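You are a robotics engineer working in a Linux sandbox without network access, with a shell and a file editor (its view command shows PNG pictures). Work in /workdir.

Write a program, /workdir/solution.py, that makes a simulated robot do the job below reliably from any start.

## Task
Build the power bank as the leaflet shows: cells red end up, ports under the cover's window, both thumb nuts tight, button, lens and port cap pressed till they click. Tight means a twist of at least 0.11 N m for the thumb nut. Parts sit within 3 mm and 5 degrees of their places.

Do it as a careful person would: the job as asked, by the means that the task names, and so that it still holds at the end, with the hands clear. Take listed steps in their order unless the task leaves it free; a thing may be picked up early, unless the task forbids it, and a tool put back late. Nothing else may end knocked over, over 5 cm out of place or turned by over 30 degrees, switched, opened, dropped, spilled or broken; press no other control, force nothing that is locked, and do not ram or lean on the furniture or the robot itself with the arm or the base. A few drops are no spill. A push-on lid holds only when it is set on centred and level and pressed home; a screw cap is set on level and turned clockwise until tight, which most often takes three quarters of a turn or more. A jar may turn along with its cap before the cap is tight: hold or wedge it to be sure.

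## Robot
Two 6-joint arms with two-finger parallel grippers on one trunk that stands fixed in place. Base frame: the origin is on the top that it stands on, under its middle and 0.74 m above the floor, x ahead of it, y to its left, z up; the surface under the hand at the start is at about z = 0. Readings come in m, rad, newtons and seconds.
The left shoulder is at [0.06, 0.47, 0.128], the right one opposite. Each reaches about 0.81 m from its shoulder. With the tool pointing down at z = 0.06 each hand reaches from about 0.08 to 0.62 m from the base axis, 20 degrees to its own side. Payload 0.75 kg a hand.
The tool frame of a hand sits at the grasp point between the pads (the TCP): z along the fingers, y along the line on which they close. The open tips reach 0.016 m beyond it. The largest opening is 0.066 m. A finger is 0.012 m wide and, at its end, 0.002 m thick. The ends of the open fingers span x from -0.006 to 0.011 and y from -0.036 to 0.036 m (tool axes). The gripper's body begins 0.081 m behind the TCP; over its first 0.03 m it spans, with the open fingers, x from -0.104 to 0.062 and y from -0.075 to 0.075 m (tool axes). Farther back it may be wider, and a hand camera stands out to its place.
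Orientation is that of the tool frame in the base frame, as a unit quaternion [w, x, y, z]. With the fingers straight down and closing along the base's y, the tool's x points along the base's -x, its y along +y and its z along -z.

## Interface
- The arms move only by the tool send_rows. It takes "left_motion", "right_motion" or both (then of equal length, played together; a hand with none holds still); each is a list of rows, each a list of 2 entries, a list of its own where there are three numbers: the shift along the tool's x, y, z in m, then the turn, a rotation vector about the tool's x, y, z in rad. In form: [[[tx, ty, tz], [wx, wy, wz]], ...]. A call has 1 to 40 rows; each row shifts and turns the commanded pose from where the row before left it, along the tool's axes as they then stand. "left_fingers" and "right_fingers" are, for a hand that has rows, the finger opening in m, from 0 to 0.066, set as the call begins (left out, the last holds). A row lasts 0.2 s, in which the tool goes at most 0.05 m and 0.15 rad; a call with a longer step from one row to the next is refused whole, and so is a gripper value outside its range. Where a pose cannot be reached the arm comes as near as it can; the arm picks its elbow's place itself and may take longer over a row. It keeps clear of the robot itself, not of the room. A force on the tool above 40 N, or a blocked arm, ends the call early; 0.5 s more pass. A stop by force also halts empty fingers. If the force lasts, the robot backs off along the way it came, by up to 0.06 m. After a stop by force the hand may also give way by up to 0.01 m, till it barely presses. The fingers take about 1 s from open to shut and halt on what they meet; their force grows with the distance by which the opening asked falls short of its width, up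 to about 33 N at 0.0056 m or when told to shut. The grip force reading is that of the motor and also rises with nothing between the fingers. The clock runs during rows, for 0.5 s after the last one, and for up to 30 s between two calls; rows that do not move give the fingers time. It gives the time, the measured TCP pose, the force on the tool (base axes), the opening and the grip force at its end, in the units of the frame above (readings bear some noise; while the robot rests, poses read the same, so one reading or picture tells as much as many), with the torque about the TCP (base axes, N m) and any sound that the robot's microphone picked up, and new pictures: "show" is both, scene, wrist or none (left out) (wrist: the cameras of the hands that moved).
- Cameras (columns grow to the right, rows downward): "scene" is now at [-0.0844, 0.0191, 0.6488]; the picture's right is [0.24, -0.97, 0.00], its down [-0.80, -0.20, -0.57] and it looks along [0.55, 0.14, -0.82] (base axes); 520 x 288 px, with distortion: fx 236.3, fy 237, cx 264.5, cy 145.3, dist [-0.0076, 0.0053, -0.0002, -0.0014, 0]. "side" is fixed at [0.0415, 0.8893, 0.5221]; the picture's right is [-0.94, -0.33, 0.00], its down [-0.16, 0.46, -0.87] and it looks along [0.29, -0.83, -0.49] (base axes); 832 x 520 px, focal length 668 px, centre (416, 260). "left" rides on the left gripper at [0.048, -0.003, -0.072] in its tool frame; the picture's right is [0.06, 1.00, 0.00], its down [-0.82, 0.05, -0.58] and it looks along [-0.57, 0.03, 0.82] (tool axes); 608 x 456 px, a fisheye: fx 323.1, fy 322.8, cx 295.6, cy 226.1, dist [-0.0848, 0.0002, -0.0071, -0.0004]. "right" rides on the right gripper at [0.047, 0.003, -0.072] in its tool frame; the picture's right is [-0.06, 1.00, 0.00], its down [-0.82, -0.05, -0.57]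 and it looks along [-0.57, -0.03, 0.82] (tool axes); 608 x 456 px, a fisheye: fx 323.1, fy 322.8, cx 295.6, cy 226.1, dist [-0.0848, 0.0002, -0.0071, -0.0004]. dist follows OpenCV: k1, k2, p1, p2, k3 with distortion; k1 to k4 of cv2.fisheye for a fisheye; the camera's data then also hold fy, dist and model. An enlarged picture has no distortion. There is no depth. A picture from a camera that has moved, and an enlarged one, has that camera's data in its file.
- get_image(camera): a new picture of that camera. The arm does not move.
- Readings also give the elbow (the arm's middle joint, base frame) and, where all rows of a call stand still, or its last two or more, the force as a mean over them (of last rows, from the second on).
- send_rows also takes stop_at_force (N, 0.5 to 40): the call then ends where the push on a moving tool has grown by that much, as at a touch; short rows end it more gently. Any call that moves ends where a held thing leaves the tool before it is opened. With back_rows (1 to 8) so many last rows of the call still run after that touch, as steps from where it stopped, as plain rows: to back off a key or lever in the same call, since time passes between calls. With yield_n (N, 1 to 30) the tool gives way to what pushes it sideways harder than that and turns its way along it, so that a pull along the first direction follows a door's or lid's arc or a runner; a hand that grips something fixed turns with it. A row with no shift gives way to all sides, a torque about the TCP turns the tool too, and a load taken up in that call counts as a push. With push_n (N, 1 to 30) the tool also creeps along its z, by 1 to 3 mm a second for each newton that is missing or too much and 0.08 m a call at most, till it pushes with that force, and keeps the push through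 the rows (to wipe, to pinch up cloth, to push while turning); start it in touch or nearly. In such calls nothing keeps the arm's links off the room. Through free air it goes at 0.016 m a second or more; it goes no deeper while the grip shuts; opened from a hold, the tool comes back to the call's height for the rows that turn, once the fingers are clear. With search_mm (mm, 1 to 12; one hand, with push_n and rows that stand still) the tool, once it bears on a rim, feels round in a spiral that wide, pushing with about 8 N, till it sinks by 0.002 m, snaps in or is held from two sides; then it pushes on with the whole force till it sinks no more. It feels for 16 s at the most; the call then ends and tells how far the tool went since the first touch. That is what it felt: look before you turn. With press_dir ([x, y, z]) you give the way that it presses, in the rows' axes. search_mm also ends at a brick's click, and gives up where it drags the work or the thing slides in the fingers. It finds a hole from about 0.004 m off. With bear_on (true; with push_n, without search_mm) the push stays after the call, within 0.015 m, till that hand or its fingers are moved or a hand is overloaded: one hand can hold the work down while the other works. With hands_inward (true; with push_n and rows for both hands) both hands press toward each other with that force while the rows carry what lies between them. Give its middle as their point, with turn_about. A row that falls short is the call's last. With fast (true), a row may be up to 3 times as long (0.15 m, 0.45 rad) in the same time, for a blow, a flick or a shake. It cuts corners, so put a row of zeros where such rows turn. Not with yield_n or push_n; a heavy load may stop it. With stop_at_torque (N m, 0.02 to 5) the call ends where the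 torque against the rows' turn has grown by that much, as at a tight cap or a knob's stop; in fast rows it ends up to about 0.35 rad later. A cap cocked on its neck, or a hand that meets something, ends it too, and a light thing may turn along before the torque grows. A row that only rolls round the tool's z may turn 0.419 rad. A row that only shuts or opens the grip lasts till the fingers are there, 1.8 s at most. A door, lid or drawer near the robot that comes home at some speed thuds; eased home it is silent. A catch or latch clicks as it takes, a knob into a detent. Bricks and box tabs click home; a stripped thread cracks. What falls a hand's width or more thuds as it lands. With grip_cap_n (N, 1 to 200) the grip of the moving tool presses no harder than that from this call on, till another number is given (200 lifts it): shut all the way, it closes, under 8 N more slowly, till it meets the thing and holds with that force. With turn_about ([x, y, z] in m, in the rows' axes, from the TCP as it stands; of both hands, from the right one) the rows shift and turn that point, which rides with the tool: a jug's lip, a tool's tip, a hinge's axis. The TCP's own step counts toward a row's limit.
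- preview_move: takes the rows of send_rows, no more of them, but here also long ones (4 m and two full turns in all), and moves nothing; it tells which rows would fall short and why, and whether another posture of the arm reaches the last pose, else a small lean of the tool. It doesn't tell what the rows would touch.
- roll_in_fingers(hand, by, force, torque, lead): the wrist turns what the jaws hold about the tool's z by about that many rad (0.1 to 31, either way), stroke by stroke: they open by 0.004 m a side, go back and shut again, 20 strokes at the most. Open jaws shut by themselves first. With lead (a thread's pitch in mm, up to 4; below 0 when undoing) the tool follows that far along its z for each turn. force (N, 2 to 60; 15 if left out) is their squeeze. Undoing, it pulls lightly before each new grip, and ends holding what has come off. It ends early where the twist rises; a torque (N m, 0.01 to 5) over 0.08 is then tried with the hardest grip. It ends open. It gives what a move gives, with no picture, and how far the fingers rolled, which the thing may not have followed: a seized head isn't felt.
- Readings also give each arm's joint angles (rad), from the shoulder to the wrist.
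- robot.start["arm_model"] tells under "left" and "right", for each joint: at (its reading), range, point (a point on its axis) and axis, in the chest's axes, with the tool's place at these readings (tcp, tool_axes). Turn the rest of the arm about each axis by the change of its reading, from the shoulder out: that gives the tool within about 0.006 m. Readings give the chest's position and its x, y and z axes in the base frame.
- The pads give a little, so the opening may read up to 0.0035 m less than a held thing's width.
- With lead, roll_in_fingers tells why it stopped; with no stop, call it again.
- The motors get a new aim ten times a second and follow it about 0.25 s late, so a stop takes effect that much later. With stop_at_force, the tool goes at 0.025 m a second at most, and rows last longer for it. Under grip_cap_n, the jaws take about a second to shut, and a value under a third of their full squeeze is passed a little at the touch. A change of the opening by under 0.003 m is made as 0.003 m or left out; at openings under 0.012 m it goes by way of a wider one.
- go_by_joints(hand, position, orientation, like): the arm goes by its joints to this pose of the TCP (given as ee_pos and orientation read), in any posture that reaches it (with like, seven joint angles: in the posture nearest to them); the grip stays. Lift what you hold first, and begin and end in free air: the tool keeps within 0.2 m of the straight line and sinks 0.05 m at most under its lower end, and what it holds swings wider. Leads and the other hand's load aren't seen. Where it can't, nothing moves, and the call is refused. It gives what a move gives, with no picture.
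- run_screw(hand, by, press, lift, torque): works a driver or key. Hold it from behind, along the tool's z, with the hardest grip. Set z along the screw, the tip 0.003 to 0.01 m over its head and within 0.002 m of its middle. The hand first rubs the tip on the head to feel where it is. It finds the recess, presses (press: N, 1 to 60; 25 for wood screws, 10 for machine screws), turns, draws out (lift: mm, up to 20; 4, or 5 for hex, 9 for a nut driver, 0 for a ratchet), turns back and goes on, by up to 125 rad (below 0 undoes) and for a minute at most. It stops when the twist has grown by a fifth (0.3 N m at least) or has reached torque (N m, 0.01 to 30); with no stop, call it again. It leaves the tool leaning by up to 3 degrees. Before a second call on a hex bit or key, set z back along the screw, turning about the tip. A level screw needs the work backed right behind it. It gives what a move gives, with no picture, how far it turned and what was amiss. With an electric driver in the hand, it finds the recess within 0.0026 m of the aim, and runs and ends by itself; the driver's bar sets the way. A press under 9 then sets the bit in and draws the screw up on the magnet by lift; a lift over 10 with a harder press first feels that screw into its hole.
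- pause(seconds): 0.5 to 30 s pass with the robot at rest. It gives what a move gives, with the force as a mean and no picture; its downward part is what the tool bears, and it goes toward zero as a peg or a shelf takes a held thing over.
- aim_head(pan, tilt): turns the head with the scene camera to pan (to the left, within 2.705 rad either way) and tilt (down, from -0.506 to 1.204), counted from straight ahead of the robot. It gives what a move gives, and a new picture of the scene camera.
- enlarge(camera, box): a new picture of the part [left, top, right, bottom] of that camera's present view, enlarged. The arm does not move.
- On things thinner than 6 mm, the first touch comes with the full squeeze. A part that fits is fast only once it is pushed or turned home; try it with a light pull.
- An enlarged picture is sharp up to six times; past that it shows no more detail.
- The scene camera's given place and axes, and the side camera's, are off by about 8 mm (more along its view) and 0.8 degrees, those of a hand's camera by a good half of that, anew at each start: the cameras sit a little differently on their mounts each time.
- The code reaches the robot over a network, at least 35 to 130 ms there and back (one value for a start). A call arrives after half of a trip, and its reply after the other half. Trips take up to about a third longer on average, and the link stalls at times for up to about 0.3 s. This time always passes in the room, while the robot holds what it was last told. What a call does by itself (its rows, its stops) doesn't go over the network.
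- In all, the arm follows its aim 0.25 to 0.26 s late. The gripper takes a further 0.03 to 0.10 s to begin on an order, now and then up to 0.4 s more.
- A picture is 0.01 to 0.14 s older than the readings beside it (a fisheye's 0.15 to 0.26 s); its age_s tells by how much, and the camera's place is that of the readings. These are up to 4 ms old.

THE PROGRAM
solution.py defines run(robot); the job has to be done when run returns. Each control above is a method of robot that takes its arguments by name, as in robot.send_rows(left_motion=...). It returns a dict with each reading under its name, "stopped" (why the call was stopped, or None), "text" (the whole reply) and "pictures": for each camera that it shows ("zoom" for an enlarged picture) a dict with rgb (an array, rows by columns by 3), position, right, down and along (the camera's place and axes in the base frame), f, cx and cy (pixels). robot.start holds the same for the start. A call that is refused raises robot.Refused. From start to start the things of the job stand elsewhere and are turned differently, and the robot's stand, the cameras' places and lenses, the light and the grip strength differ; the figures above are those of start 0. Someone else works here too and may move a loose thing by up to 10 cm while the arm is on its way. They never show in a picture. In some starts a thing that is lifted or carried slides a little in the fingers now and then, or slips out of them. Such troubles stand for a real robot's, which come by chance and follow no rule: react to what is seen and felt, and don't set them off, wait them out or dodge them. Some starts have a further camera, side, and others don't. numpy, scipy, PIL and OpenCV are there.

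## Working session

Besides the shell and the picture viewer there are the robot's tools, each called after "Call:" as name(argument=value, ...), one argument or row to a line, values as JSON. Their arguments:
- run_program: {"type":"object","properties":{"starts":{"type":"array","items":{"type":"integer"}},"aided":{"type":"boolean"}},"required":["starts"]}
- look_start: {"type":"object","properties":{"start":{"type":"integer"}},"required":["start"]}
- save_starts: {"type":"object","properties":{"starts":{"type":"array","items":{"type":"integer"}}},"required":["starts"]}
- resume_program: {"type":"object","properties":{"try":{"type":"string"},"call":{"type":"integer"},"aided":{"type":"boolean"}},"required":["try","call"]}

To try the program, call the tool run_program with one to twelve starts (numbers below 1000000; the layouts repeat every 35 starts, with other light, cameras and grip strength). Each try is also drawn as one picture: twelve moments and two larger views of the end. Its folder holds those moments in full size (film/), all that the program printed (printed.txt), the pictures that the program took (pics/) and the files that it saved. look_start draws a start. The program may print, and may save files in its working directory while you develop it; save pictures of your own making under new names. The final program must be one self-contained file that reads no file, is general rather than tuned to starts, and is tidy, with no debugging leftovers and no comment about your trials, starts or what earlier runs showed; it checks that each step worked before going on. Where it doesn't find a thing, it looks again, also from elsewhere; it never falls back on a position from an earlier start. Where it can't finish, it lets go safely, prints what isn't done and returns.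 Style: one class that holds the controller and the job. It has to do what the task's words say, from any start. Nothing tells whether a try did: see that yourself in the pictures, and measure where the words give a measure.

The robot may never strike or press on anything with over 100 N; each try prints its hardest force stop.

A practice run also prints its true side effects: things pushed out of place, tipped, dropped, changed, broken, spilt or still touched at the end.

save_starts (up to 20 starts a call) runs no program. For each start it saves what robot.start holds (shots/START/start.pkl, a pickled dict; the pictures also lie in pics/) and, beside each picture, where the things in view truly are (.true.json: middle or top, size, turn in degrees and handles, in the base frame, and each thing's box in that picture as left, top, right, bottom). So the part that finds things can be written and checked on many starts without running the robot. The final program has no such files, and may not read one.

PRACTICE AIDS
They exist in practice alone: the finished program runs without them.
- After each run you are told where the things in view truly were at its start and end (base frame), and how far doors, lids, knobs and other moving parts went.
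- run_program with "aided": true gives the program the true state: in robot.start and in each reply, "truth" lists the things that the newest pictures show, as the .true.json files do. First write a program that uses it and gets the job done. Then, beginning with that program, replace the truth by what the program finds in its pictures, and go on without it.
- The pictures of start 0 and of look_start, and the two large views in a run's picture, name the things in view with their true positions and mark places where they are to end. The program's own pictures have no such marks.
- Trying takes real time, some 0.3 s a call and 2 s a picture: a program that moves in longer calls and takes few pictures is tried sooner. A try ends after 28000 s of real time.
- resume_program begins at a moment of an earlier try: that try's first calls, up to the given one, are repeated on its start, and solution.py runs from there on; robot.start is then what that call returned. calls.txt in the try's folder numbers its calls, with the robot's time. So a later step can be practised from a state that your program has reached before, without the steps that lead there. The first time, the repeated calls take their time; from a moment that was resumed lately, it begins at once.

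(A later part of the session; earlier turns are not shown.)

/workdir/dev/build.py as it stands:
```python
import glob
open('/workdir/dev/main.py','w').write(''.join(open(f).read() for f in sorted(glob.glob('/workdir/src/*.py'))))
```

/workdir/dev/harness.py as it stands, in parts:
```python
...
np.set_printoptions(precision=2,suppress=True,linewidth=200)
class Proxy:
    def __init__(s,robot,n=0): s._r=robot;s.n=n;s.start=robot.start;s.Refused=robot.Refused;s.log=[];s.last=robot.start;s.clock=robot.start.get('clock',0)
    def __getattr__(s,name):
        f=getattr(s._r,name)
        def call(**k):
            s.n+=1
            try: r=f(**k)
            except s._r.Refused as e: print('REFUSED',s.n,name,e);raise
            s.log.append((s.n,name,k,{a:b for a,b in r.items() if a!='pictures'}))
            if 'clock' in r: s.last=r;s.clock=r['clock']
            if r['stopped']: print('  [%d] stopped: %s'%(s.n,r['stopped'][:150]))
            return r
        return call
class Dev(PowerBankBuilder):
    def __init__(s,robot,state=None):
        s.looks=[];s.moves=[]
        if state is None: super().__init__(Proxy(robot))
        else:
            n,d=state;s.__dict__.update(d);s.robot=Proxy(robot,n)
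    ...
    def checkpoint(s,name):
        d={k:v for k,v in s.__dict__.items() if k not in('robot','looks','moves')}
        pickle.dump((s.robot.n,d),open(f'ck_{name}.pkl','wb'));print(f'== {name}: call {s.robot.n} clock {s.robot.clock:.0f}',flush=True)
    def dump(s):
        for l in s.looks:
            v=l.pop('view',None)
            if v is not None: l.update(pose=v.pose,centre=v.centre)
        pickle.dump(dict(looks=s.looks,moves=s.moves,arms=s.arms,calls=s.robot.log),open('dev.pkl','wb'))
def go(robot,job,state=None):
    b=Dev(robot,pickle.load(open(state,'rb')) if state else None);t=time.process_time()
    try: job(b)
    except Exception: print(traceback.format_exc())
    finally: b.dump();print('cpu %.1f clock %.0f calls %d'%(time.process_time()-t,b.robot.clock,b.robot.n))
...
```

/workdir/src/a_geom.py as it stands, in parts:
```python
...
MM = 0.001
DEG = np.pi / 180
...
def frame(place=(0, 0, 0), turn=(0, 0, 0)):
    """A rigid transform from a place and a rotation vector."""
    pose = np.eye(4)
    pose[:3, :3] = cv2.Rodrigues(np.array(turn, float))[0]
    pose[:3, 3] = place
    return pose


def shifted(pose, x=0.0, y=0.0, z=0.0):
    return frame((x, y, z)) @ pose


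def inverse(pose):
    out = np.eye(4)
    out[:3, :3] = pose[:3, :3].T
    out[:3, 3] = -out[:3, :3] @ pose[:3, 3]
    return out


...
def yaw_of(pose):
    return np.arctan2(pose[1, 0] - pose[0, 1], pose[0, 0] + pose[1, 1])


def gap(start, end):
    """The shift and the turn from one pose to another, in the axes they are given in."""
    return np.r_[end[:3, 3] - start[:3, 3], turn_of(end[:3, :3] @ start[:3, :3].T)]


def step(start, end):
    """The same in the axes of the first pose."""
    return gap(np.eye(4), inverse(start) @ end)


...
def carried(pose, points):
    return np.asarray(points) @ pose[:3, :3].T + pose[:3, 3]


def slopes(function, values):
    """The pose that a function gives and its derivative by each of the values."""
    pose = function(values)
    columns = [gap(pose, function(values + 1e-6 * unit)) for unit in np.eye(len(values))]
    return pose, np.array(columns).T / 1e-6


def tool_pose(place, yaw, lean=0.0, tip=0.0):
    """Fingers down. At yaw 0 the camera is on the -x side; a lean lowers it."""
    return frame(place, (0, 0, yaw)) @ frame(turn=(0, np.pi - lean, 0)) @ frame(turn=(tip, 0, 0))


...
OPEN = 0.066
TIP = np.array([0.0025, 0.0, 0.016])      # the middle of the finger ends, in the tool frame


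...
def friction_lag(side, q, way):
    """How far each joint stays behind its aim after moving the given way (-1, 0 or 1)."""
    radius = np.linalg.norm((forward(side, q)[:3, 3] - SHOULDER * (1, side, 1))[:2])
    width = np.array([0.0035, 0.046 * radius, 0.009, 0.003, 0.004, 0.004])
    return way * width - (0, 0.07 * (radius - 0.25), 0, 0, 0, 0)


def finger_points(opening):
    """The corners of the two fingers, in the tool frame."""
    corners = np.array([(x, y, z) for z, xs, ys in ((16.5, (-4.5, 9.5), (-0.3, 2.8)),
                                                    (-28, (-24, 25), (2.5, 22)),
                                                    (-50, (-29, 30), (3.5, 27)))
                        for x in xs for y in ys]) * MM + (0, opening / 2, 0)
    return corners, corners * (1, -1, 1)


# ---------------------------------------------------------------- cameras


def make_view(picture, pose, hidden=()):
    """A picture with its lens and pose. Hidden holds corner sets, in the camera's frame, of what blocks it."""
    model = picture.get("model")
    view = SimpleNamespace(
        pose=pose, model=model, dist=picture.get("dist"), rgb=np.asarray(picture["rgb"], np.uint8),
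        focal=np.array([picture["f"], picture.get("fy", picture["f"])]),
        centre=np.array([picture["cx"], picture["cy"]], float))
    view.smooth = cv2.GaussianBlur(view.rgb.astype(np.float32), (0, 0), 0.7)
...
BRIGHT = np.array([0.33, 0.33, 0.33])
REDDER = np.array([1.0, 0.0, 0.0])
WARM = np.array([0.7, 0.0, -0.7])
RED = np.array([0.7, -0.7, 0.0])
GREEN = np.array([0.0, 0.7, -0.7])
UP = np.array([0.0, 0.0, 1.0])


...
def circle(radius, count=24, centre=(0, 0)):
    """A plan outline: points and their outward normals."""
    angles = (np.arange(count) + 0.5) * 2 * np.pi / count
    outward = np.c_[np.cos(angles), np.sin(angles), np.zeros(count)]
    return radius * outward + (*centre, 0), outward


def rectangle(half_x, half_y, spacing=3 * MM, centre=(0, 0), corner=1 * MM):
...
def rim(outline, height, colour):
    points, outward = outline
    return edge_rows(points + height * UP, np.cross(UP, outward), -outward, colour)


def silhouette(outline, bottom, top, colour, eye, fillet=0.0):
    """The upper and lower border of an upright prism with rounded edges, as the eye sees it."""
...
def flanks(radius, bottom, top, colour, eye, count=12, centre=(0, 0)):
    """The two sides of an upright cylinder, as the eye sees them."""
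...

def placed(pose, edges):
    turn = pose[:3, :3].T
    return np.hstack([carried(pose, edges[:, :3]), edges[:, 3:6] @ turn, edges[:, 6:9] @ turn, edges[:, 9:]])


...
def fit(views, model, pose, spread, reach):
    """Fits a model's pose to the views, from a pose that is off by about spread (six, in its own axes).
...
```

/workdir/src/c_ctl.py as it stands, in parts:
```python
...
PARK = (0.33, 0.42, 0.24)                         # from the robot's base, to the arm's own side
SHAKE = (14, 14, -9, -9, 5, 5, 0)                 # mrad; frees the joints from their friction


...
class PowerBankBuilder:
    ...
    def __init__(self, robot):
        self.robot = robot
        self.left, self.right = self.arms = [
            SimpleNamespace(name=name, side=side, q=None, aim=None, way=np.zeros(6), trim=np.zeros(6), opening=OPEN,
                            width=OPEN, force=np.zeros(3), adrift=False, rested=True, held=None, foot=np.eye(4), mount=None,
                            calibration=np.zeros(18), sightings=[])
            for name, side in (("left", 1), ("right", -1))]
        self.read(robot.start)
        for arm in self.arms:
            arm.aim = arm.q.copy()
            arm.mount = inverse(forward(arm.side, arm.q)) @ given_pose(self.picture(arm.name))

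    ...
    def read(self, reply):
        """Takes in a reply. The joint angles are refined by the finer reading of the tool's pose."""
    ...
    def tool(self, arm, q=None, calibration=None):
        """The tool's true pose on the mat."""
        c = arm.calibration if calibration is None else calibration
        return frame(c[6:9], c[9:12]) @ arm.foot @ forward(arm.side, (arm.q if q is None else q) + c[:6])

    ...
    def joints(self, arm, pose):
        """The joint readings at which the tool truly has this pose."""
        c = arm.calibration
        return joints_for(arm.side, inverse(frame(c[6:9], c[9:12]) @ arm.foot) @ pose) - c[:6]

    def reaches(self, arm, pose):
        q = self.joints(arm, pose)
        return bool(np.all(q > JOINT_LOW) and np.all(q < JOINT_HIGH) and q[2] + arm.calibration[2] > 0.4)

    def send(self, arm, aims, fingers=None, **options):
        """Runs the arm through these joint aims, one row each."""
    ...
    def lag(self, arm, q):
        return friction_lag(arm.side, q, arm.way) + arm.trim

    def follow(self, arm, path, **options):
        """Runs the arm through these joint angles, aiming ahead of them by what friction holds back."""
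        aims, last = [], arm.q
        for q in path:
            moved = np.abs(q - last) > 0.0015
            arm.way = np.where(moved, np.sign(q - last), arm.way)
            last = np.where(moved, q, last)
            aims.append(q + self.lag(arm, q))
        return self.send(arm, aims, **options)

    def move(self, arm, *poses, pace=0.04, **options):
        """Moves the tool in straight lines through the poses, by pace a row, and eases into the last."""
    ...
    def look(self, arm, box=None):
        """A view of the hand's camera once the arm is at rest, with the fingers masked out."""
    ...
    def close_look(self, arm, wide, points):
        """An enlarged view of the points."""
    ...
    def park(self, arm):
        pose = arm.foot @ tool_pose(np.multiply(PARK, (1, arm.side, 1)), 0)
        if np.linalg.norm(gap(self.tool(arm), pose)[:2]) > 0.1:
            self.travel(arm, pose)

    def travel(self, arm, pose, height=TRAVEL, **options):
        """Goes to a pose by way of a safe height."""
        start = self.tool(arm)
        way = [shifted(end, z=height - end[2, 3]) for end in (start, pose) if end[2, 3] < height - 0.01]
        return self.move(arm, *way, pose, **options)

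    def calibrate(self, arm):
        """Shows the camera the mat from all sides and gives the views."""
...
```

View /workdir/tmp/a.jpg

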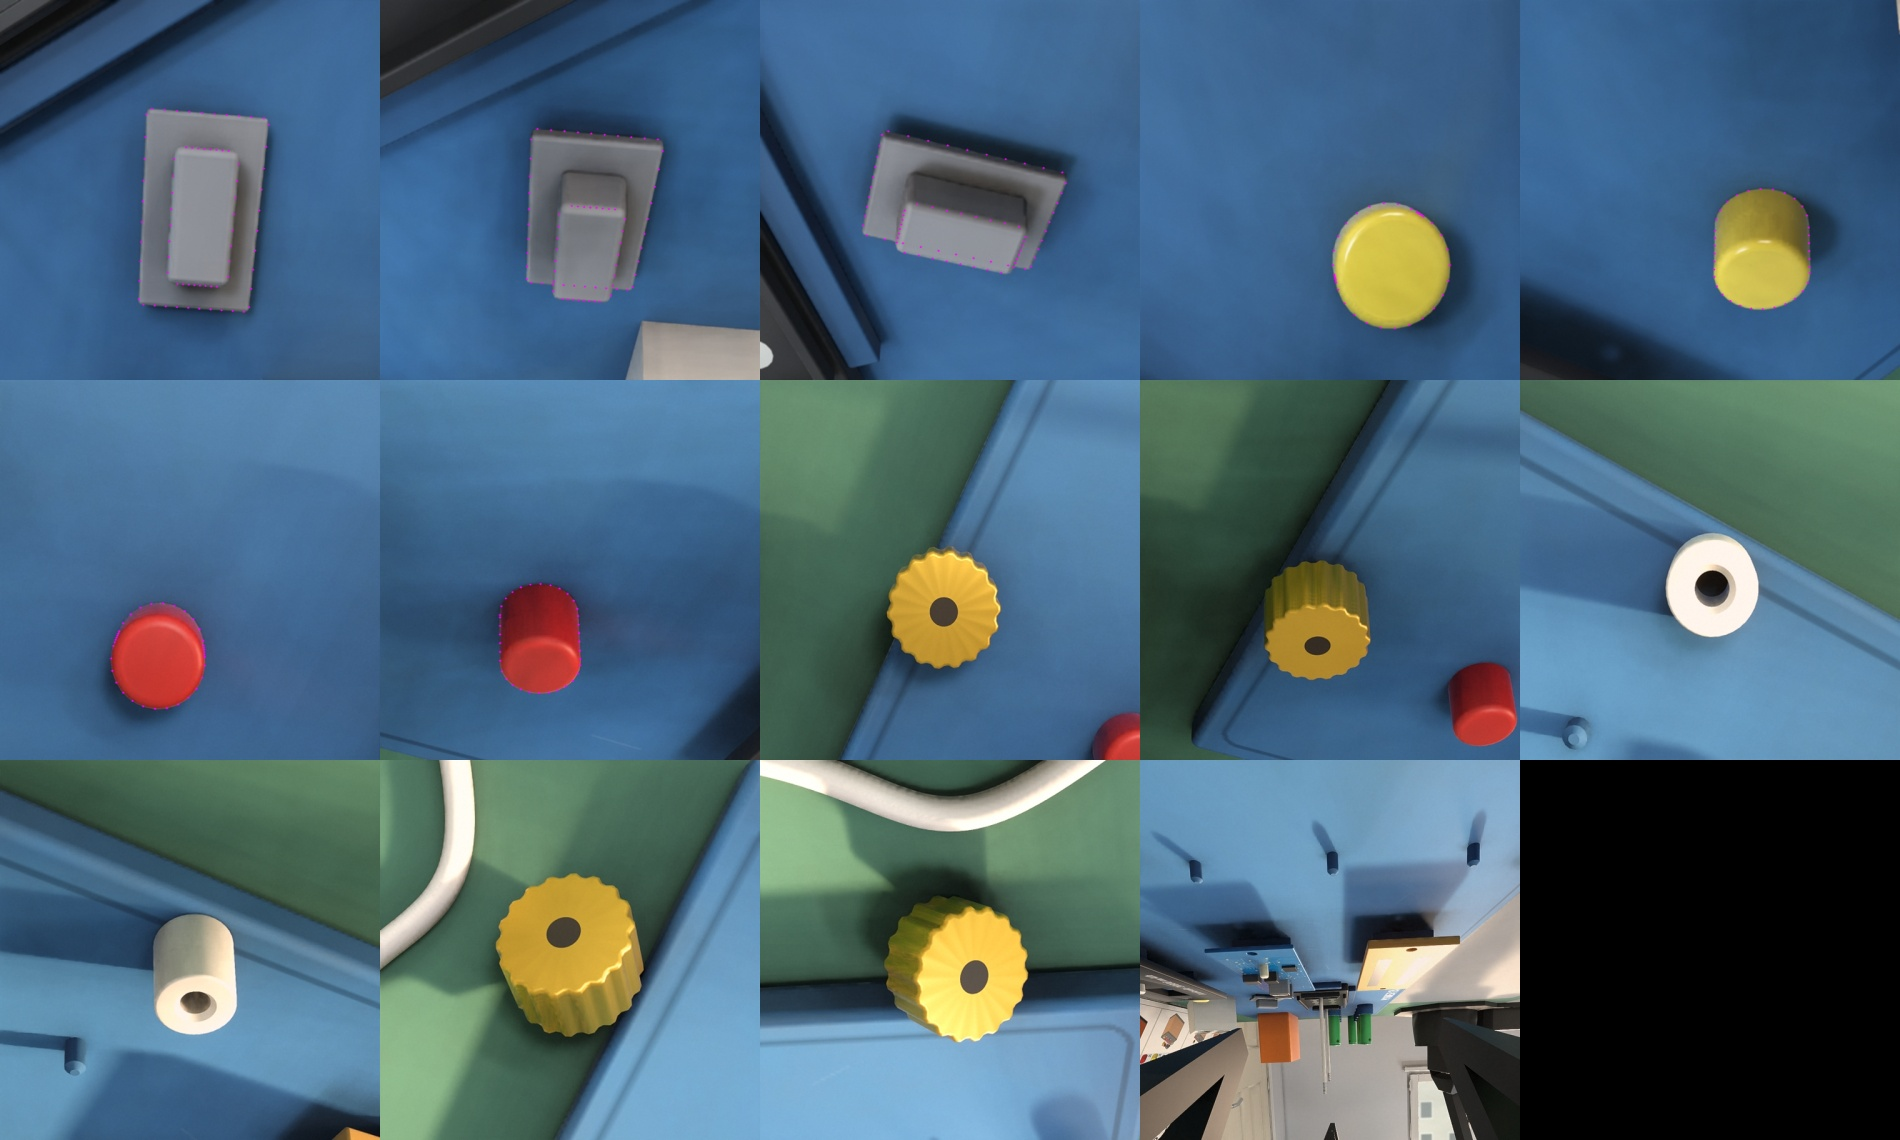

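```bash
cd /workdir; python3 - <<'E'
import re
p='src/a_geom.py';s=open(p).read()
s=s.replace('''TIP = np.array([0.0025, 0.0, 0.016])      # the middle of the finger ends, in the tool frame
''','''PAD = np.array([0.0025, 0.0, 0.011])      # where the fingers touch what they hold, in the tool frame
HAND_CORNERS = np.array([(x, y, z) for xs, ys, z in (((0.03, 0.064), 0.02, -0.068), ((-0.104, 0.062), 0.075, -0.081))
                         for x in xs for y in (ys, -ys)])
''')
s=s.replace('''    return corners, corners * (1, -1, 1)

''','''    return corners, corners * (1, -1, 1)


def hand_distance(points, narrowest, widest):
    """How far points in the tool frame are from the hand, as its fingers go between two openings."""
    x, y, back = points[:, 0], np.abs(points[:, 1]), 0.0165 - points[:, 2]
    fingers = np.max([-back, 0.92 * (np.abs(x - PAD[0]) - 0.007 - np.minimum(0.42 * back, 0.023)),
                      narrowest / 2 - y, 0.92 * (y - widest / 2 - 0.0028 - 0.43 * back)], axis=0)
    camera = np.max([0.0845 - back, np.abs(x - 0.047) - 0.017, y - 0.02], axis=0)
    body = np.max([0.0975 - back, np.abs(x + 0.021) - 0.083, y - 0.075], axis=0)
    return np.min([fingers, camera, body], axis=0)

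''')
s=s.replace('''GREEN = np.array([0.0, 0.7, -0.7])
''','''GREEN = np.array([0.0, 0.7, -0.7])
BLACK = np.array([0.0, -0.5, -0.8])
''')
s=s.replace('''def placed(pose, edges):''','''def cylinder(radius, bottom, top, colour, eye, fillet=0.0, centre=(0, 0)):
    count = int(np.clip((top - bottom) / (1.5 * MM), 3, 20))
    return np.vstack([silhouette(circle(radius, 32, centre), bottom, top, colour, eye, fillet),
                      flanks(radius, bottom + MM, top - MM, colour, eye, count, centre)])


def block(half_x, half_y, bottom, top, colour, eye, rounding=0.2 * MM):
    """The outline of an upright block with rounded corners, as the eye sees it."""
    edges = [silhouette(rectangle(half_x, half_y, corner=rounding + MM), bottom, top, colour, eye)]
    for corner in ((1, 1), (1, -1), (-1, 1), (-1, -1)):
        sides = flanks(rounding, bottom + MM, top - MM, colour, eye, int((top - bottom) / (3 * MM)),
                       (np.array([half_x, half_y]) - rounding) * corner)
        edges.append(sides[np.all(sides[:, 6:8] * corner < 0, axis=1)])
    return np.vstack(edges)


def placed(pose, edges):''')
open(p,'w').write(s)
E
cat > src/b_kit.py <<'E'

# ---------------------------------------------------------------- the kit
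# A part's frame lies in the middle of its underside, with z up and y along its length.

MAT_LOW, MAT_HIGH, MAT_TOP = np.array([0.208, -0.140]), np.array([0.478, 0.480]), 0.008
BASE = np.array([0.308, 0.170, 0.016])            # the middle of the base plate's top
RODS = ((0, 0.052), (0, -0.052))                  # from the middle of any part of the stack
ROD_TOP = 0.124
HOLES = [(x * 0.0106, y * 0.0106) for x in (1, -1) for y in (-3, -1, 1, 3)]
WINDOW, BUTTON_POST, LENS_POST = (0, 0.018), (0, -0.012), (0, -0.030)
RESTS = {"plate": (0.251, 0.010, 0.020), "board": (0.331, 0.010, 0.020), "cover": (0.418, 0.010, 0.020)}
SOCKETS = [(x, y) for x in (0.248, 0.300) for y in (0.29, 0.34, 0.39, 0.44)]
PINS = [(x, -0.092) for x in (0.243, 0.288, 0.333, 0.378)]


def cage_edges(eye):
    return np.vstack([block(23 * MM, 44 * MM, 0, 40 * MM, REDDER, eye)]
                     + [rim(circle(9.4 * MM, 14, hole), 40 * MM, -BRIGHT) for hole in HOLES])


def cell_edges(eye):
    edges = [cylinder(9 * MM, 0, 64.2 * MM, GREEN, eye, 1 * MM)]
    if eye[2] > 70 * MM:
        edges += [rim(circle(7 * MM), 64.2 * MM, RED), silhouette(circle(3.6 * MM, 16), 64.2 * MM, 65 * MM, -RED, eye)]
    return np.vstack(edges)


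def plate_edges(eye):
    return np.vstack([silhouette(rectangle(22 * MM, 57 * MM), 0, 4 * MM, WARM, eye)]
                     + [rim(rectangle(4.1 * MM, 38.15 * MM, centre=(x, 0)), 4 * MM, -WARM) for x in (-0.0106, 0.0106)]
                     + [rim(circle(2.45 * MM, 10, rod), 4 * MM, -REDDER) for rod in RODS])


def spacer_edges(eye):
    return cylinder(6 * MM, 0, 11.6 * MM, REDDER, eye, 0.3 * MM)


def board_edges(eye):
    chips = (((14.1, -7.2), (5.4, 5.4), 5.6), ((0.2, -12.3), (3.9, 3.9), 7.2), ((-13.7, -23.3), (4.05, 5.05), 2.6))
    return np.vstack([silhouette(rectangle(*np.multiply(half, MM), 1.3 * MM, np.multiply(centre, MM)),
                                 1.6 * MM, top * MM, BLACK, eye) for centre, half, top in chips]
                     + [rim(rectangle(7.1 * MM, 2.7 * MM, 1.3 * MM, (0, y)), 11.5 * MM, REDDER) for y in (0.0261, 0.0101)]
                     + [rim(circle(2.45 * MM, 12, rod), 1.6 * MM, -BRIGHT) for rod in RODS])


def case_edges(eye):
    return np.vstack([block(29 * MM, 61 * MM, 0, 92 * MM, WARM, eye, 3 * MM),
                      rim(rectangle(27 * MM, 59 * MM, corner=3 * MM), 92 * MM, -REDDER)])


def cover_edges(eye):
    return np.vstack([silhouette(rectangle(29 * MM, 61 * MM, corner=2 * MM), 0, 3.5 * MM, BLACK, eye),
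                      cylinder(3 * MM, 3.5 * MM, 9 * MM, BRIGHT, eye, 0.5 * MM, BUTTON_POST),
                      cylinder(4.5 * MM, 3.5 * MM, 9 * MM, BRIGHT, eye, 0.5 * MM, LENS_POST)])


def nut_edges(eye):
    edges = [cylinder(8.7 * MM, 2 * MM, 13 * MM, WARM, eye, 0.3 * MM)]
    return np.vstack(edges + [rim(circle(2.3 * MM, 16), 13 * MM, -REDDER)] * int(eye[2] > 25 * MM))


def cap_edges(eye):
    return np.vstack([silhouette(rectangle(11.5 * MM, 18 * MM, 1.5 * MM), 4 * MM, 5.5 * MM, REDDER, eye),
                      rim(rectangle(5.8 * MM, 11.8 * MM, 2 * MM, corner=2 * MM), 14.7 * MM, REDDER)])


def button_edges(eye):
    return cylinder(6.5 * MM, 0, 12 * MM, RED, eye, 1 * MM)


def lens_edges(eye):
    return cylinder(8 * MM, 0, 12 * MM, WARM, eye, 1 * MM)


def mat_edges(eye):
    """What lies fixed on the mat before the work begins: its border, the base's contacts and rods, the plate."""
    middle, half = (MAT_LOW + MAT_HIGH) / 2, (MAT_HIGH - MAT_LOW) / 2
    border = silhouette(rectangle(*half, 8 * MM, middle, 15 * MM), 0, MAT_TOP, -GREEN, eye, 2 * MM)
    border[border[:, 6] > 0.5, 9:] = (-0.4, -0.5, 0.9)
    dots = np.vstack([rim(circle(5.1 * MM, 12, hole), 0, BRIGHT) for hole in HOLES])
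    base = [dots[np.abs(dots[:, 7]) < 0.8]] + [flanks(2 * MM, 0.03, 0.1, WARM, eye - BASE, 16, rod) for rod in RODS]
    return np.vstack([border, placed(frame(BASE), np.vstack(base)),
                      placed(frame(RESTS["plate"]), plate_edges(eye - RESTS["plate"]))])


def skin(outline, bottom, top, spacing=4 * MM):
    """Points on the sides of an upright prism."""
    return np.vstack([outline[0] + height * UP for height in np.linspace(bottom, top, int((top - bottom) / spacing) + 2)])


def kind(name, edges, size, grip, width=None, squeeze=33, turns=None):
    """A kind of part. Size is a diameter and a height, or three lengths; grip is the height at which the
    fingers take it, and width what they span there; turns is how many times round it looks the same."""
    size, round_part = np.array(size) * MM, len(size) == 2
    outline = circle(size[0] / 2, 20) if round_part else rectangle(*size[:2] / 2, corner=0)
    flips = [frame((0, 0, size[-1]), (0, np.pi, 0))] * (name == "spacer")
    turns = turns or (24 if round_part else 2)
    return SimpleNamespace(
        name=name, edges=edges, round=round_part, height=size[-1], half=size[[0, -2]] / 2, grip=grip * MM,
        width=width * MM if width else size[0], squeeze=squeeze, skin=skin(outline, 0, size[-1]),
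        alike=[flip @ frame(turn=(0, 0, 2 * np.pi * turn / turns)) for flip in [np.eye(4)] + flips for turn in range(turns)])


CAGE = kind("cage", cage_edges, (46, 88, 40), 32)
CELL = kind("cell", cell_edges, (18, 65), 59)
PLATE = kind("plate", plate_edges, (44, 114, 4), 2)
SPACER = kind("spacer", spacer_edges, (12, 11.6), 7.5)
BOARD = kind("board", board_edges, (44, 114, 1.6), 0.8, turns=1)
CASE = kind("case", case_edges, (58, 122, 92), 82, squeeze=15)
COVER = kind("cover", cover_edges, (58, 122, 4), 2.5, turns=1)
NUT = kind("thumb nut", nut_edges, (18, 13), 9)
CAP = kind("port cap", cap_edges, (23, 36, 14.7), 11.5, width=12)
BUTTON = kind("button", button_edges, (13, 12), 7.5)
LENS = kind("lens", lens_edges, (16, 12), 7.5)

# What stands on the mat for good: the rods, the base in its nest, the cells' sockets, the pins and the mat's edge.
FIXTURES = np.vstack(
    [skin(circle(2 * MM, 6, BASE[:2] + rod), BASE[2], ROD_TOP) for rod in RODS]
    + [skin(rectangle(0.04, 0.072, centre=BASE[:2]), MAT_TOP, 0.02)]
    + [skin(circle(0.012, 20, socket), MAT_TOP, 0.024) for socket in SOCKETS]
    + [skin(circle(2 * MM, 6, pin), MAT_TOP, 0.017) for pin in PINS]
    + [rectangle(*(MAT_HIGH - MAT_LOW) / 2 - inset, 2 * MM, (MAT_HIGH + MAT_LOW) / 2)[0] + (MAT_TOP - drop) * UP
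       for inset, drop in ((0, 2 * MM), (2 * MM, 0))])


def floor_under(points):
    return MAT_TOP * np.all((points[..., :2] > MAT_LOW) & (points[..., :2] < MAT_HIGH), axis=-1)

E
cat > src/d_hand.py <<'E'
    # ---- fine moves

    def line_up(self, arm, pose, point, above=0.0, length=0.0, tolerance=0.35 * MM):
        """Stops the tool so that the shoulder alone, in lowering it by above, brings its point onto that of the pose.

        The heavy joints stick and slip, so the wrist takes out what they miss. Length is how far
        from the point a turn about the vertical matters. Gives the miss that is left.
        """
        goal = self.joints(arm, pose)
        slope = slopes(lambda q: self.tool(arm, q) @ frame(point), goal)[1]
        slope *= np.array([1, 1, 1, 0.02, 0.02, length + 0.005])[:, None]
        lift = np.eye(6)[1] * above / slope[2, 1]
        self.follow(arm, [(arm.q + goal + lift) / 2, goal + lift, goal + lift])
        for attempt in range(7):
            off = arm.q - goal
            off[1] -= slope[2] @ off / slope[2, 1]
            miss = np.linalg.norm((slope @ off)[[0, 1, 5]])
            height = slope[2] @ (arm.q - goal) - above
            self.note("line", attempt, 1000 * (slope @ off)[[0, 1, 5]], round(1000 * height, 1))
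            if (miss < tolerance and abs(height) < max(MM, 0.4 * above)) or attempt == 6:
                return miss
            change = goal + lift - arm.q
            if np.abs(change[[0, 2]]).max() < 0.008:
                fine = [1, 3, 4, 5]
                change = np.zeros(6)
                change[fine] = -np.linalg.lstsq(slope[:, fine], slope @ (arm.q - goal - lift), rcond=None)[0]
                change[1] *= abs(height) > max(0.7 * MM, 0.3 * above)
            self.nudge(arm, change)

    def nudge(self, arm, change, rows=2, **options):
        """Turns some joints a little and lets the others rest."""
        change = change * (np.abs(change) > 0.0005)
        arm.way = np.sign(change)
        start, lag = arm.q, self.lag(arm, arm.q)
        reply = self.send(arm, [start + lag + change * (row + 1) / rows for row in range(rows)], **options)
        self.note("   nudge", 1000 * change, 1000 * (arm.q - start))
        return reply

    def lower(self, arm, depth, **options):
        """Lowers the tool by the shoulder alone."""
        slope = slopes(lambda q: self.tool(arm, q), arm.q)[1]
        return self.nudge(arm, -np.eye(6)[1] * depth / slope[2, 1], 2 + int(depth / (4 * MM)), **options)

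    def fingers(self, arm, opening, **options):
        return self.send(arm, [arm.aim], opening, **options)

    def note(self, *words):
        print(self.robot.n, *words)

    # ---- grips

    def obstacles(self, without, near):
        """Points on all that stands near a place."""
        points = np.vstack([FIXTURES] + [carried(part.pose, part.kind.skin) for part in self.parts if part is not without])
        return points[np.linalg.norm(points[:, :2] - near[:2], axis=1) < 0.15]

    def room(self, arm, pose, kind, gape, obstacles):
        """Rates a pose of the hand round a part by the room that it has, and by how easy it is for the arm."""
        if pose[2, 2] > -0.1 or not self.reaches(arm, pose) or not self.reaches(arm, shifted(pose, z=0.04)):
            return -1.0
        widest = min(kind.width + 2 * gape, OPEN)
        corners = carried(pose, np.vstack([*finger_points(widest), HAND_CORNERS]))
        above_floor = (corners[:, 2] - floor_under(corners)).min()
        room = min(hand_distance(carried(inverse(pose), obstacles), kind.width, widest).min(initial=1), 3 * above_floor)
        q = self.joints(arm, pose)
        strain = 0.3 * abs(q[5]) + abs(q[3]) + 3 * max(0.7 - q[4], 0.7 - q[2], 0) + 3 * np.arccos(-pose[2, 2])
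        return min(room, 0.004 + 0.1 * min(room, 0.012)) - 0.0005 * strain

    def plan(self, arm, part, seat, leans):
        """The best grip for taking a part from where it is to a seat: its rating, the hand's pose on the part,
        and the poses of the part, among those that look alike, at both ends."""
        kind, plans = part.kind, []
        here, there = self.obstacles(part, part.pose[:3, 3]), self.obstacles(part, seat[:3, 3])
        for lean in leans:
            for yaw in (-90, 90)[:1 + (len(kind.alike) == 1)]:
                grip = tool_pose(kind.grip * UP, yaw * DEG, lean * DEG) @ frame(-PAD)
                ends = [max(((self.room(arm, pose @ turn @ grip, kind, gape, obstacles), pose @ turn) for turn in kind.alike),
                            key=lambda entry: entry[0])
                        for pose, gape, obstacles in ((part.pose, GAPE, here), (seat, RELEASE, there))]
                rating = min(ends[0][0], ends[1][0]) + 0.2 * (ends[0][0] + ends[1][0])
                plans.append(SimpleNamespace(rating=rating, grip=grip, start=ends[0][1], seat=ends[1][1], lean=lean))
        return max(plans, key=lambda plan: plan.rating)

    def measure(self, arm, kind, pose, spread, reach):
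        """Fits a part's pose to a view of the hand's camera, and again to an enlarged one."""
        wide = self.look(arm)
        rough = fit([wide], kind.edges, pose, spread, reach)
        close = self.close_look(arm, wide, carried(rough.pose, kind.skin))
        found = fit([close], kind.edges, rough.pose, spread, 1 * MM)
        self.note("measure", kind.name, 1000 * step(pose, found.pose), round(rough.share, 2), round(found.share, 2))
        self.fits.append((self.robot.n, kind.name, found.pose, close.pose))
        return found

    def pick(self, arm, part, plan):
        kind = part.kind
        self.travel(arm, plan.start @ plan.grip @ frame((0, 0, -0.035)), fingers=OPEN)
        found = self.measure(arm, kind, plan.start, (0.005, 0.005, 0.0002, 0.002, 0.002, 0.1 * (not kind.round) + 1e-4), 4 * MM)
        part.pose = found.pose
        pose = part.pose @ plan.grip
        self.move(arm, pose @ frame((0, 0, -0.018)), fingers=min(kind.width + 2 * GAPE, OPEN))
        self.line_up(arm, pose, PAD, 0.018, tolerance=1 * MM)
        self.lower(arm, self.tool(arm)[2, 3] - pose[2, 3])
        self.note("at grip", 1000 * step(pose, self.tool(arm)))
        reply = self.fingers(arm, 0, grip_cap_n=kind.squeeze if kind.squeeze < 33 else 200)
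        self.note("shut", arm.width, reply[arm.name + "_grasp_force"], 1000 * step(pose, self.tool(arm)))
        arm.held = inverse(self.tool(arm)) @ part.pose
        arm.held = shifted(arm.held, y=-carried(arm.held, kind.grip * UP)[1])
        self.move(arm, shifted(self.tool(arm), z=0.025), pace=0.008)

    def insert(self, arm, part, seat, entry):
        """Lowers the held part onto its seat; entry is the height at which it first meets what guides it."""
        kind = part.kind
        mouth = shifted(seat, z=entry - seat[2, 3])
        safe = ROD_TOP + 0.02 + self.tool(arm)[2, 3] - (self.tool(arm) @ arm.held)[2, 3]
        self.travel(arm, shifted(mouth, z=0.014) @ inverse(arm.held), height=safe)
        found = self.measure(arm, kind, self.tool(arm) @ arm.held, (0.001, 0.001, 0.0005, 0.01, 0.01, 0.02 * (not kind.round) + 1e-4), 2 * MM)
        arm.held = inverse(self.tool(arm)) @ found.pose
        self.line_up(arm, mouth @ inverse(arm.held), arm.held[:3, 3], 0.005, 0 if kind.round else kind.half[1])
        depth = min(entry - seat[2, 3], 0.005)
        self.lower(arm, (self.tool(arm) @ arm.held)[2, 3] - entry + depth)
        self.note("in", 1000 * gap(mouth, self.tool(arm) @ arm.held), arm.force)
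        self.move(arm, seat @ inverse(arm.held), pace=0.006)
        self.note("down", 1000 * gap(seat, self.tool(arm) @ arm.held), arm.force, arm.width)

    def release(self, arm, part):
        self.fingers(arm, min(part.kind.width + 2 * RELEASE, OPEN))
        part.pose, arm.held = self.tool(arm) @ arm.held, None
        self.move(arm, shifted(self.tool(arm), z=0.03), pace=0.012)

E
python3 - <<'E'
p='/workdir/src/c_ctl.py';s=open(p).read()
s=s.replace('''SHAKE = (14, 14, -9, -9, 5, 5, 0)                 # mrad; frees the joints from their friction
''','''GAPE, RELEASE = 5 * MM, 3 * MM                    # how far each finger stands off a part before and after a grip
''')
s=s.replace("way=np.zeros(6), trim=np.zeros(6), opening=OPEN,","way=np.zeros(6), trim=np.zeros((2, 6)), opening=OPEN,")
s=s.replace("return friction_lag(arm.side, q, arm.way) + arm.trim","return friction_lag(arm.side, q, arm.way) + arm.trim[0] + arm.way * arm.trim[1]")
s=s.replace('''    def follow(self, arm, path, **options):''','''    def follow(self, arm, path, free=True, **options):''')
s=s.replace('''        return self.send(arm, aims, **options)

    def move''','''        moved = np.abs(path[-1] - arm.q) > 0.01
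        reply = self.send(arm, aims, **options)
        if free and not reply["stopped"]:
            arm.trim += np.array([np.ones(6), arm.way]) * moved * np.clip(path[-1] - arm.q, -0.006, 0.006) * 0.15
        return reply

    def move''')
s=s.replace('''        self.read(robot.start)
''','''        self.parts = []
        self.read(robot.start)
''')
open(p,'w').write(s)
p='/workdir/src/d_hand.py';s=open(p).read()
s=s.replace("self.move(arm, seat @ inverse(arm.held), pace=0.006)","self.move(arm, seat @ inverse(arm.held), pace=0.006, free=False)")
open(p,'w').write(s)
p='/workdir/dev/harness.py';s=open(p).read()
s=s.replace("s.looks=[];s.moves=[]","s.looks=[];s.moves=[];s.fits=[]").replace("('robot','looks','moves')","('robot','looks','moves','fits')").replace("moves=s.moves,arms","moves=s.moves,fits=s.fits,arms")
s=s.replace("pickle.dump((s.robot.n,d),open(f'ck_{name}.pkl','wb'))","Pk(open(f'ck_{name}.pkl','wb')).dump((s.robot.n,d))").replace("pickle.load(open(state,'rb'))","Un(open(state,'rb')).load()")
s=s.replace("class Proxy:",'''KINDS={k.name:k for k in vars(main).values() if isinstance(k,SimpleNamespace) and hasattr(k,'edges')}
class Pk(pickle.Pickler):
    def persistent_id(s,o): return o.name if isinstance(o,SimpleNamespace) and hasattr(o,'edges') else None
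class Un(pickle.Unpickler):
    def persistent_load(s,n): return KINDS[n]
class Proxy:''')
open(p,'w').write(s)
E
python3 dev/build.py
cat > solution.py <<'E'
import sys; sys.path.insert(0,'/workdir/dev')
from harness import *
def P(kind,x,y,z,yaw=0): return SimpleNamespace(kind=kind,pose=frame((x,y,z),(0,0,yaw*DEG)))
def job(b):
    L,R=b.left,b.right
    b.park(R)
    b.calibrate(L);b.park(L);b.calibrate(R);b.park(R)
    print(L.trim*1000,R.trim*1000)
    b.parts=[P(CAGE,.456,.183,.008,-32)]+[P(CELL,*s,.008) for s in SOCKETS if s!=(.248,.44)]+[P(CELL,.264,.478,.008),P(PLATE,*RESTS['plate']),P(BOARD,*RESTS['board']),P(COVER,*RESTS['cover']),P(CASE,.413,.405,.008),
      P(SPACER,.325,-.149,0),P(SPACER,.215,-.084,.008),P(CAP,.376,.161,.008,59),P(LENS,.431,.108,.008),P(BUTTON,.431,-.092,.008)]
    b.checkpoint('cal')
    def do(part,seat,entry,leans=(0,-8,8,-16,16),drop=0):
        plan=b.plan(L,part,shifted(seat,z=drop),leans);print('PLAN',part.kind.name,plan.rating,plan.lean,yaw_of(plan.start)/DEG,yaw_of(plan.seat)/DEG)
        b.pick(L,part,plan);b.insert(L,part,plan.seat,entry);b.release(L,part);part.pose=shifted(plan.seat,z=-drop)
    do(b.parts[0],frame(BASE),.021)
    b.checkpoint('cage')
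    for k in range(2): do(b.parts[1+k],frame(BASE+(*HOLES[k],0)),.056)
    b.look(L)
def run(robot): go(robot,job)
E
cat runs/009_start0/solution.py
```

```text
import sys; sys.path.insert(0,'/workdir/dev')
from harness import *
def job(b):
    b.find_mat()
    for arm in (b.right,b.left):
        if arm is b.right: b.park(b.left)
        b.calibrate(arm)
        cov=b.solve_calibration(arm);c=arm.calibration
        r=np.array([gap(b.tool(arm,q)@b.mount(arm),cam) for q,cam,w in arm.sightings])
        print(arm.name,len(r),'res',r.std(0)*1000,'j',np.degrees(c[:6]),'mnt',c[12:15]*1000)
        if arm is b.right:
            b.move(arm,tool_pose((0.33,-0.14,0.2),0,-15*DEG));b.look(arm)
            b.park(arm)
        else:
            for p in((0.33,0.42,0.21),(0.2,0.5,0.21),(0.42,0.12,0.2)):
                b.move(arm,b.within_reach(arm,tool_pose(p,0,-15*DEG)));b.look(arm)
    b.checkpoint('cal')
def run(robot): go(robot,job)
```

Call:
run_program(
  starts=[0],
)

```text
start 0: the program ran to its end; ended at 159 s after 132 calls; force stops 0; side effects: none; picture: runs/012_start0/film.png
truly, at the start (base frame, m): cell cage middle [0.456, 0.183, 0.028], turned -122.0 degrees; cell middle [0.264, 0.478, 0.041], turned 172.0 degrees; cell middle [0.248, 0.39, 0.041], turned -90.0 degrees; cell middle [0.248, 0.34, 0.041], turned -90.0 degrees; cell middle [0.248, 0.29, 0.041], turned -90.0 degrees; cell middle [0.3, 0.44, 0.041], turned -90.0 degrees; cell middle [0.3, 0.39, 0.041], turned -90.0 degrees; cell middle [0.3, 0.34, 0.041], turned -90.0 degrees; cell middle [0.3, 0.29, 0.041], turned -90.0 degrees; contact plate middle [0.251, 0.01, 0.022], turned -90.0 degrees; spacer middle [0.325, -0.149, 0.006], turned -97.0 degrees; spacer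 middle [0.215, -0.084, 0.014], turned 175.0 degrees; charger board middle [0.331, 0.01, 0.026], turned -90.0 degrees; orange case middle [0.413, 0.405, 0.054], turned -90.0 degrees; top cover middle [0.418, 0.01, 0.026], turned -90.0 degrees; thumb nut middle [0.241, -0.15, 0.009], turned -64.0 degrees
truly, at the end (base frame, m): cell cage middle [0.308, 0.17, 0.036], turned -90.0 degrees; cell middle [0.264, 0.478, 0.041], turned 172.0 degrees; cell middle [0.248, 0.39, 0.041], turned -90.0 degrees; cell middle [0.319, 0.159, 0.049], turned -166.0 degrees; cell middle [0.319, 0.139, 0.049], turned -165.0 degrees; cell middle [0.3, 0.44, 0.041], turned -90.0 degrees; cell middle [0.3, 0.39, 0.041], turned -90.0 degrees; cell middle [0.3, 0.34, 0.041], turned -90.0 degrees; cell middle [0.3, 0.29, 0.041], turned -90.0 degrees; contact plate middle [0.251, 0.01, 0.022], turned -90.0 degrees; spacer middle [0.325, -0.149, 0.006], turned -97.0 degrees; spacer middle [0.215, -0.084, 0.014], turned 175.0 degrees; charger board middle [0.331, 0.01, 0.026], turned -90.0 degrees; orange case middle [0.413, 0.405, 0.054], turned -90.0 degrees; top cover middle [0.418, 0.01, 0.026], turned -90.0 degrees; thumb nut middle [0.241, -0.15, 0.009], turned -64.0 degrees
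5 measure cell [ 0.34  0.24 -0.66  1.17 -3.44 -0.01] 0.83 0.61
96 line 0 [ 0.89 -1.2   0.01] 0.9
97    nudge [ 0.    0.    0.   -0.    5.54 -0.97] [-0.35  0.18  0.44 -0.53  7.33 -0.03]
97 line 1 [-0.19  0.62  0.01] 0.7
98    nudge [ 0.    0.    0.    0.89 -2.27 -1.38] [-0.14 -0.31 -0.69  3.22  0.21 -2.19]
98 line 2 [-0.7   0.02  0.  ] 1.0
99    nudge [ 0.    0.    0.   -2.11 -1.71  0.66] [-0.51 -0.36 -1.21 -2.72 -1.18  0.05]
99 line 3 [0.44 0.06 0.  ] 1.5
100    nudge [0.   3.59 0.   1.43 0.81 0.  ] [ 0.37  3.12 -0.51 -0.01  2.95  0.12]
100 line 4 [-0.08  0.46 -0.  ] 0.4
101    nudge [  2.02  -4.77   8.12  -2.42 -10.59   2.59] [ 0.03 -2.37  4.35 -4.28 -8.02  0.29]
101 line 5 [ 1.31  0.47 -0.  ] 0.1
102    nudge [ 0.    0.    0.    5.07  1.63 -0.  ] [ 0.16 -1.07  1.23  0.08 -0.42  0.04]
102 line 6 [ 1.08  0.62 -0.  ] 0.2
103    nudge [ 0.   24.14  0.    0.    0.    0.  ] [-0.02 23.03 -0.24  1.48 -0.06 -0.25]
103 in [ 0.37  0.93 -4.45  9.39  7.08 -0.72] [-3.4  4.3  0.9]
104 down [ 1.    0.64  0.18  3.49  0.18 -2.25] [ 2.8 -2.1  8.1] 0.0167
PLAN cell 0.005196858299971298 16 75.0 0.0
110 measure cell [ 0.39  0.69  0.48  1.11 -2.12  0.  ] 0.72 0.46
112 line 0 [-0.87 -0.46 -0.  ] -1.5
113    nudge [ 0.   72.05  0.    0.    0.    0.  ] [ 4.78 69.59  0.19 -4.33 -2.06 14.06]
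113 at grip [  0.21  -1.39  -0.87   3.46 -11.17  -7.18]
114 shut 0.0167 33.0 [  0.19  -1.53  -0.84   3.94 -10.35  -7.9 ]
119 measure cell [  0.91  -1.1   -0.18 -16.06 -12.3   -0.04] 0.91 0.76
120 line 0 [-2.13 -0.74  0.01] 1.3
121    nudge [ 0.    0.    0.   -8.21 -4.41  3.65] [-2.57  0.44  0.89 -7.25 -2.46  1.33]
121 line 1 [0.08 0.99 0.02] 0.6
122    nudge [ 0.    0.    0.    3.87 -2.   -6.08] [-0.38  0.11 -0.74  1.2  -2.43 -3.35]
122 line 2 [0.74 0.34 0.01] 1.0
123    nudge [ 0.    0.    0.    3.3   1.52 -4.89] [-0.04 -0.78 -0.57  1.27  3.12  0.02]
123 line 3 [0.04 0.5  0.  ] 1.4
124    nudge [ 0.    0.    0.    2.04 -0.89 -5.65] [-1.59 -0.05 -0.14  3.88 -2.38 -5.66]
124 line 4 [ 0.55 -0.17 -0.01] 1.7
125    nudge [ 0.    4.16  0.    1.08  2.33 -5.92] [ -2.06   3.93   0.09   3.72   2.19 -13.9 ]
125 line 5 [ 0.38  0.07 -0.06] 0.2
126    nudge [0.   0.   0.   1.17 0.88 0.6 ] [-0.19  0.67 -0.42  1.61  3.36  5.75]
126 line 6 [-0.52  0.29 -0.03] -0.0
127    nudge [ 0.   24.94  0.    0.    0.    0.  ] [-0.5  25.36 -0.91  0.3   0.05  1.8 ]
127 in [-0.88  0.79 -4.89  5.27 16.25 -3.66] [-3.9  3.9  0.5]
128 down [ 1.   -0.2   1.45 -1.64  3.28 -3.11] [ 2.  -0.2  5.7] 0.0167
cpu 3.4 clock 159 calls 132
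```

```bash
cd /workdir; head -52 runs/012_start0/printed.txt
```

```text
[[-1.19 -0.37 -0.29  1.94 -0.77 -1.53]
 [-0.66  1.71 -0.06  1.82  0.01  0.72]] [[ 0.53  7.24 -5.26  0.59  1.5   0.29]
 [-1.25 -2.92 -0.75 -1.59  1.51 -1.91]]
== cal: call 59 clock 70
PLAN cage 0.0064575157856323236 -8 -32.0 0.0
63 measure cage [ 0.12 -0.02  0.18  1.88 -0.5   4.63] 0.98 1.0
65 line 0 [0.22 0.91 0.02] 3.5
66    nudge [ 0.  43.9  0.   0.   0.   0. ] [ 0.15 45.36  0.12  0.27  1.81 -1.33]
66 at grip [ 0.68 -0.73  0.79  7.68  6.18 -1.29]
67 shut 0.0452 32.4 [ 0.69 -0.55  0.93  8.01  7.08 -2.32]
72 measure cage [-0.05  0.02 -0.56 -1.93 -1.48 -2.92] 0.93 0.92
73 line 0 [-0.09  1.01  0.18] -0.7
74    nudge [ 0.   -0.    0.    2.26 -3.55 -4.41] [-0.65  0.45 -0.26  3.36 -5.28 -7.14]
74 line 1 [ 0.28 -0.39 -0.08] -1.0
75    nudge [ 0.   -0.    0.    0.    1.98  1.59] [ 0.43 -0.54  0.26 -0.16  5.22  3.08]
75 line 2 [-0.61  0.63  0.06] -0.7
76    nudge [ 0.   -0.    0.   -0.58 -3.51 -0.72] [ 0.62 -0.23 -0.26 -5.39 -0.29 -0.07]
76 line 3 [ 0.27  1.07 -0.09] -0.5
77    nudge [ 0.   -0.    0.    3.77 -2.83  0.  ] [-0.14 -0.09 -0.28  4.22 -2.92 -1.43]
77 line 4 [ 0.02 -0.11 -0.07] -0.6
78    nudge [ 0.   24.08  0.    0.    0.    0.  ] [-0.28 22.68 -0.22 -0.92 -0.58  1.14]
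78 in [-0.32  0.87 -4.33  9.12  5.46 -0.52] [-3.6  5.1  1.7]
79 down [ 0.24  0.07  0.21  2.55  1.18 -1.  ] [  9.4 -13.7  -1.3] 0.0452
== cage: call 81 clock 98
PLAN cell 0.006342333350367668 0 45.0 -30.00000000000003
85 measure cell [ 0.39 -0.08  0.29  0.4  -3.48  0.  ] 0.81 0.45
87 line 0 [-0.32  1.07  0.03] -1.4
88    nudge [ 0.   -0.    0.    3.17 -4.55 -7.51] [  0.23  -0.09  -0.19   6.33  -4.36 -10.6 ]
88 line 1 [-0.42 -0.46 -0.01] -1.4
89    nudge [ 0.   63.55  0.    0.    0.    0.  ] [-0.19 60.07  0.19  0.59 -1.05 -3.7 ]
89 at grip [ -0.26  -0.61  -0.95   4.22 -12.62   5.05]
90 shut 0.0167 32.6 [ 0.07 -0.83  0.64  4.65 -5.23  5.42]
95 measure cell [ 0.34  0.24 -0.66  1.17 -3.44 -0.01] 0.83 0.61
96 line 0 [ 0.89 -1.2   0.01] 0.9
97    nudge [ 0.    0.    0.   -0.    5.54 -0.97] [-0.35  0.18  0.44 -0.53  7.33 -0.03]
97 line 1 [-0.19  0.62  0.01] 0.7
98    nudge [ 0.    0.    0.    0.89 -2.27 -1.38] [-0.14 -0.31 -0.69  3.22  0.21 -2.19]
98 line 2 [-0.7   0.02  0.  ] 1.0
99    nudge [ 0.    0.    0.   -2.11 -1.71  0.66] [-0.51 -0.36 -1.21 -2.72 -1.18  0.05]
99 line 3 [0.44 0.06 0.  ] 1.5
100    nudge [0.   3.59 0.   1.43 0.81 0.  ] [ 0.37  3.12 -0.51 -0.01  2.95  0.12]
100 line 4 [-0.08  0.46 -0.  ] 0.4
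101    nudge [  2.02  -4.77   8.12  -2.42 -10.59   2.59] [ 0.03 -2.37  4.35 -4.28 -8.02  0.29]
101 line 5 [ 1.31  0.47 -0.  ] 0.1
102    nudge [ 0.    0.    0.    5.07  1.63 -0.  ] [ 0.16 -1.07  1.23  0.08 -0.42  0.04]
102 line 6 [ 1.08  0.62 -0.  ] 0.2
103    nudge [ 0.   24.14  0.    0.    0.    0.  ] [-0.02 23.03 -0.24  1.48 -0.06 -0.25]
103 in [ 0.37  0.93 -4.45  9.39  7.08 -0.72] [-3.4  4.3  0.9]
104 down [ 1.    0.64  0.18  3.49  0.18 -2.25] [ 2.8 -2.1  8.1] 0.0167
PLAN cell 0.005196858299971298 16 75.0 0.0
110 measure cell [ 0.39  0.69  0.48  1.11 -2.12  0.  ] 0.72 0.46
112 line 0 [-0.87 -0.46 -0.  ] -1.5
```

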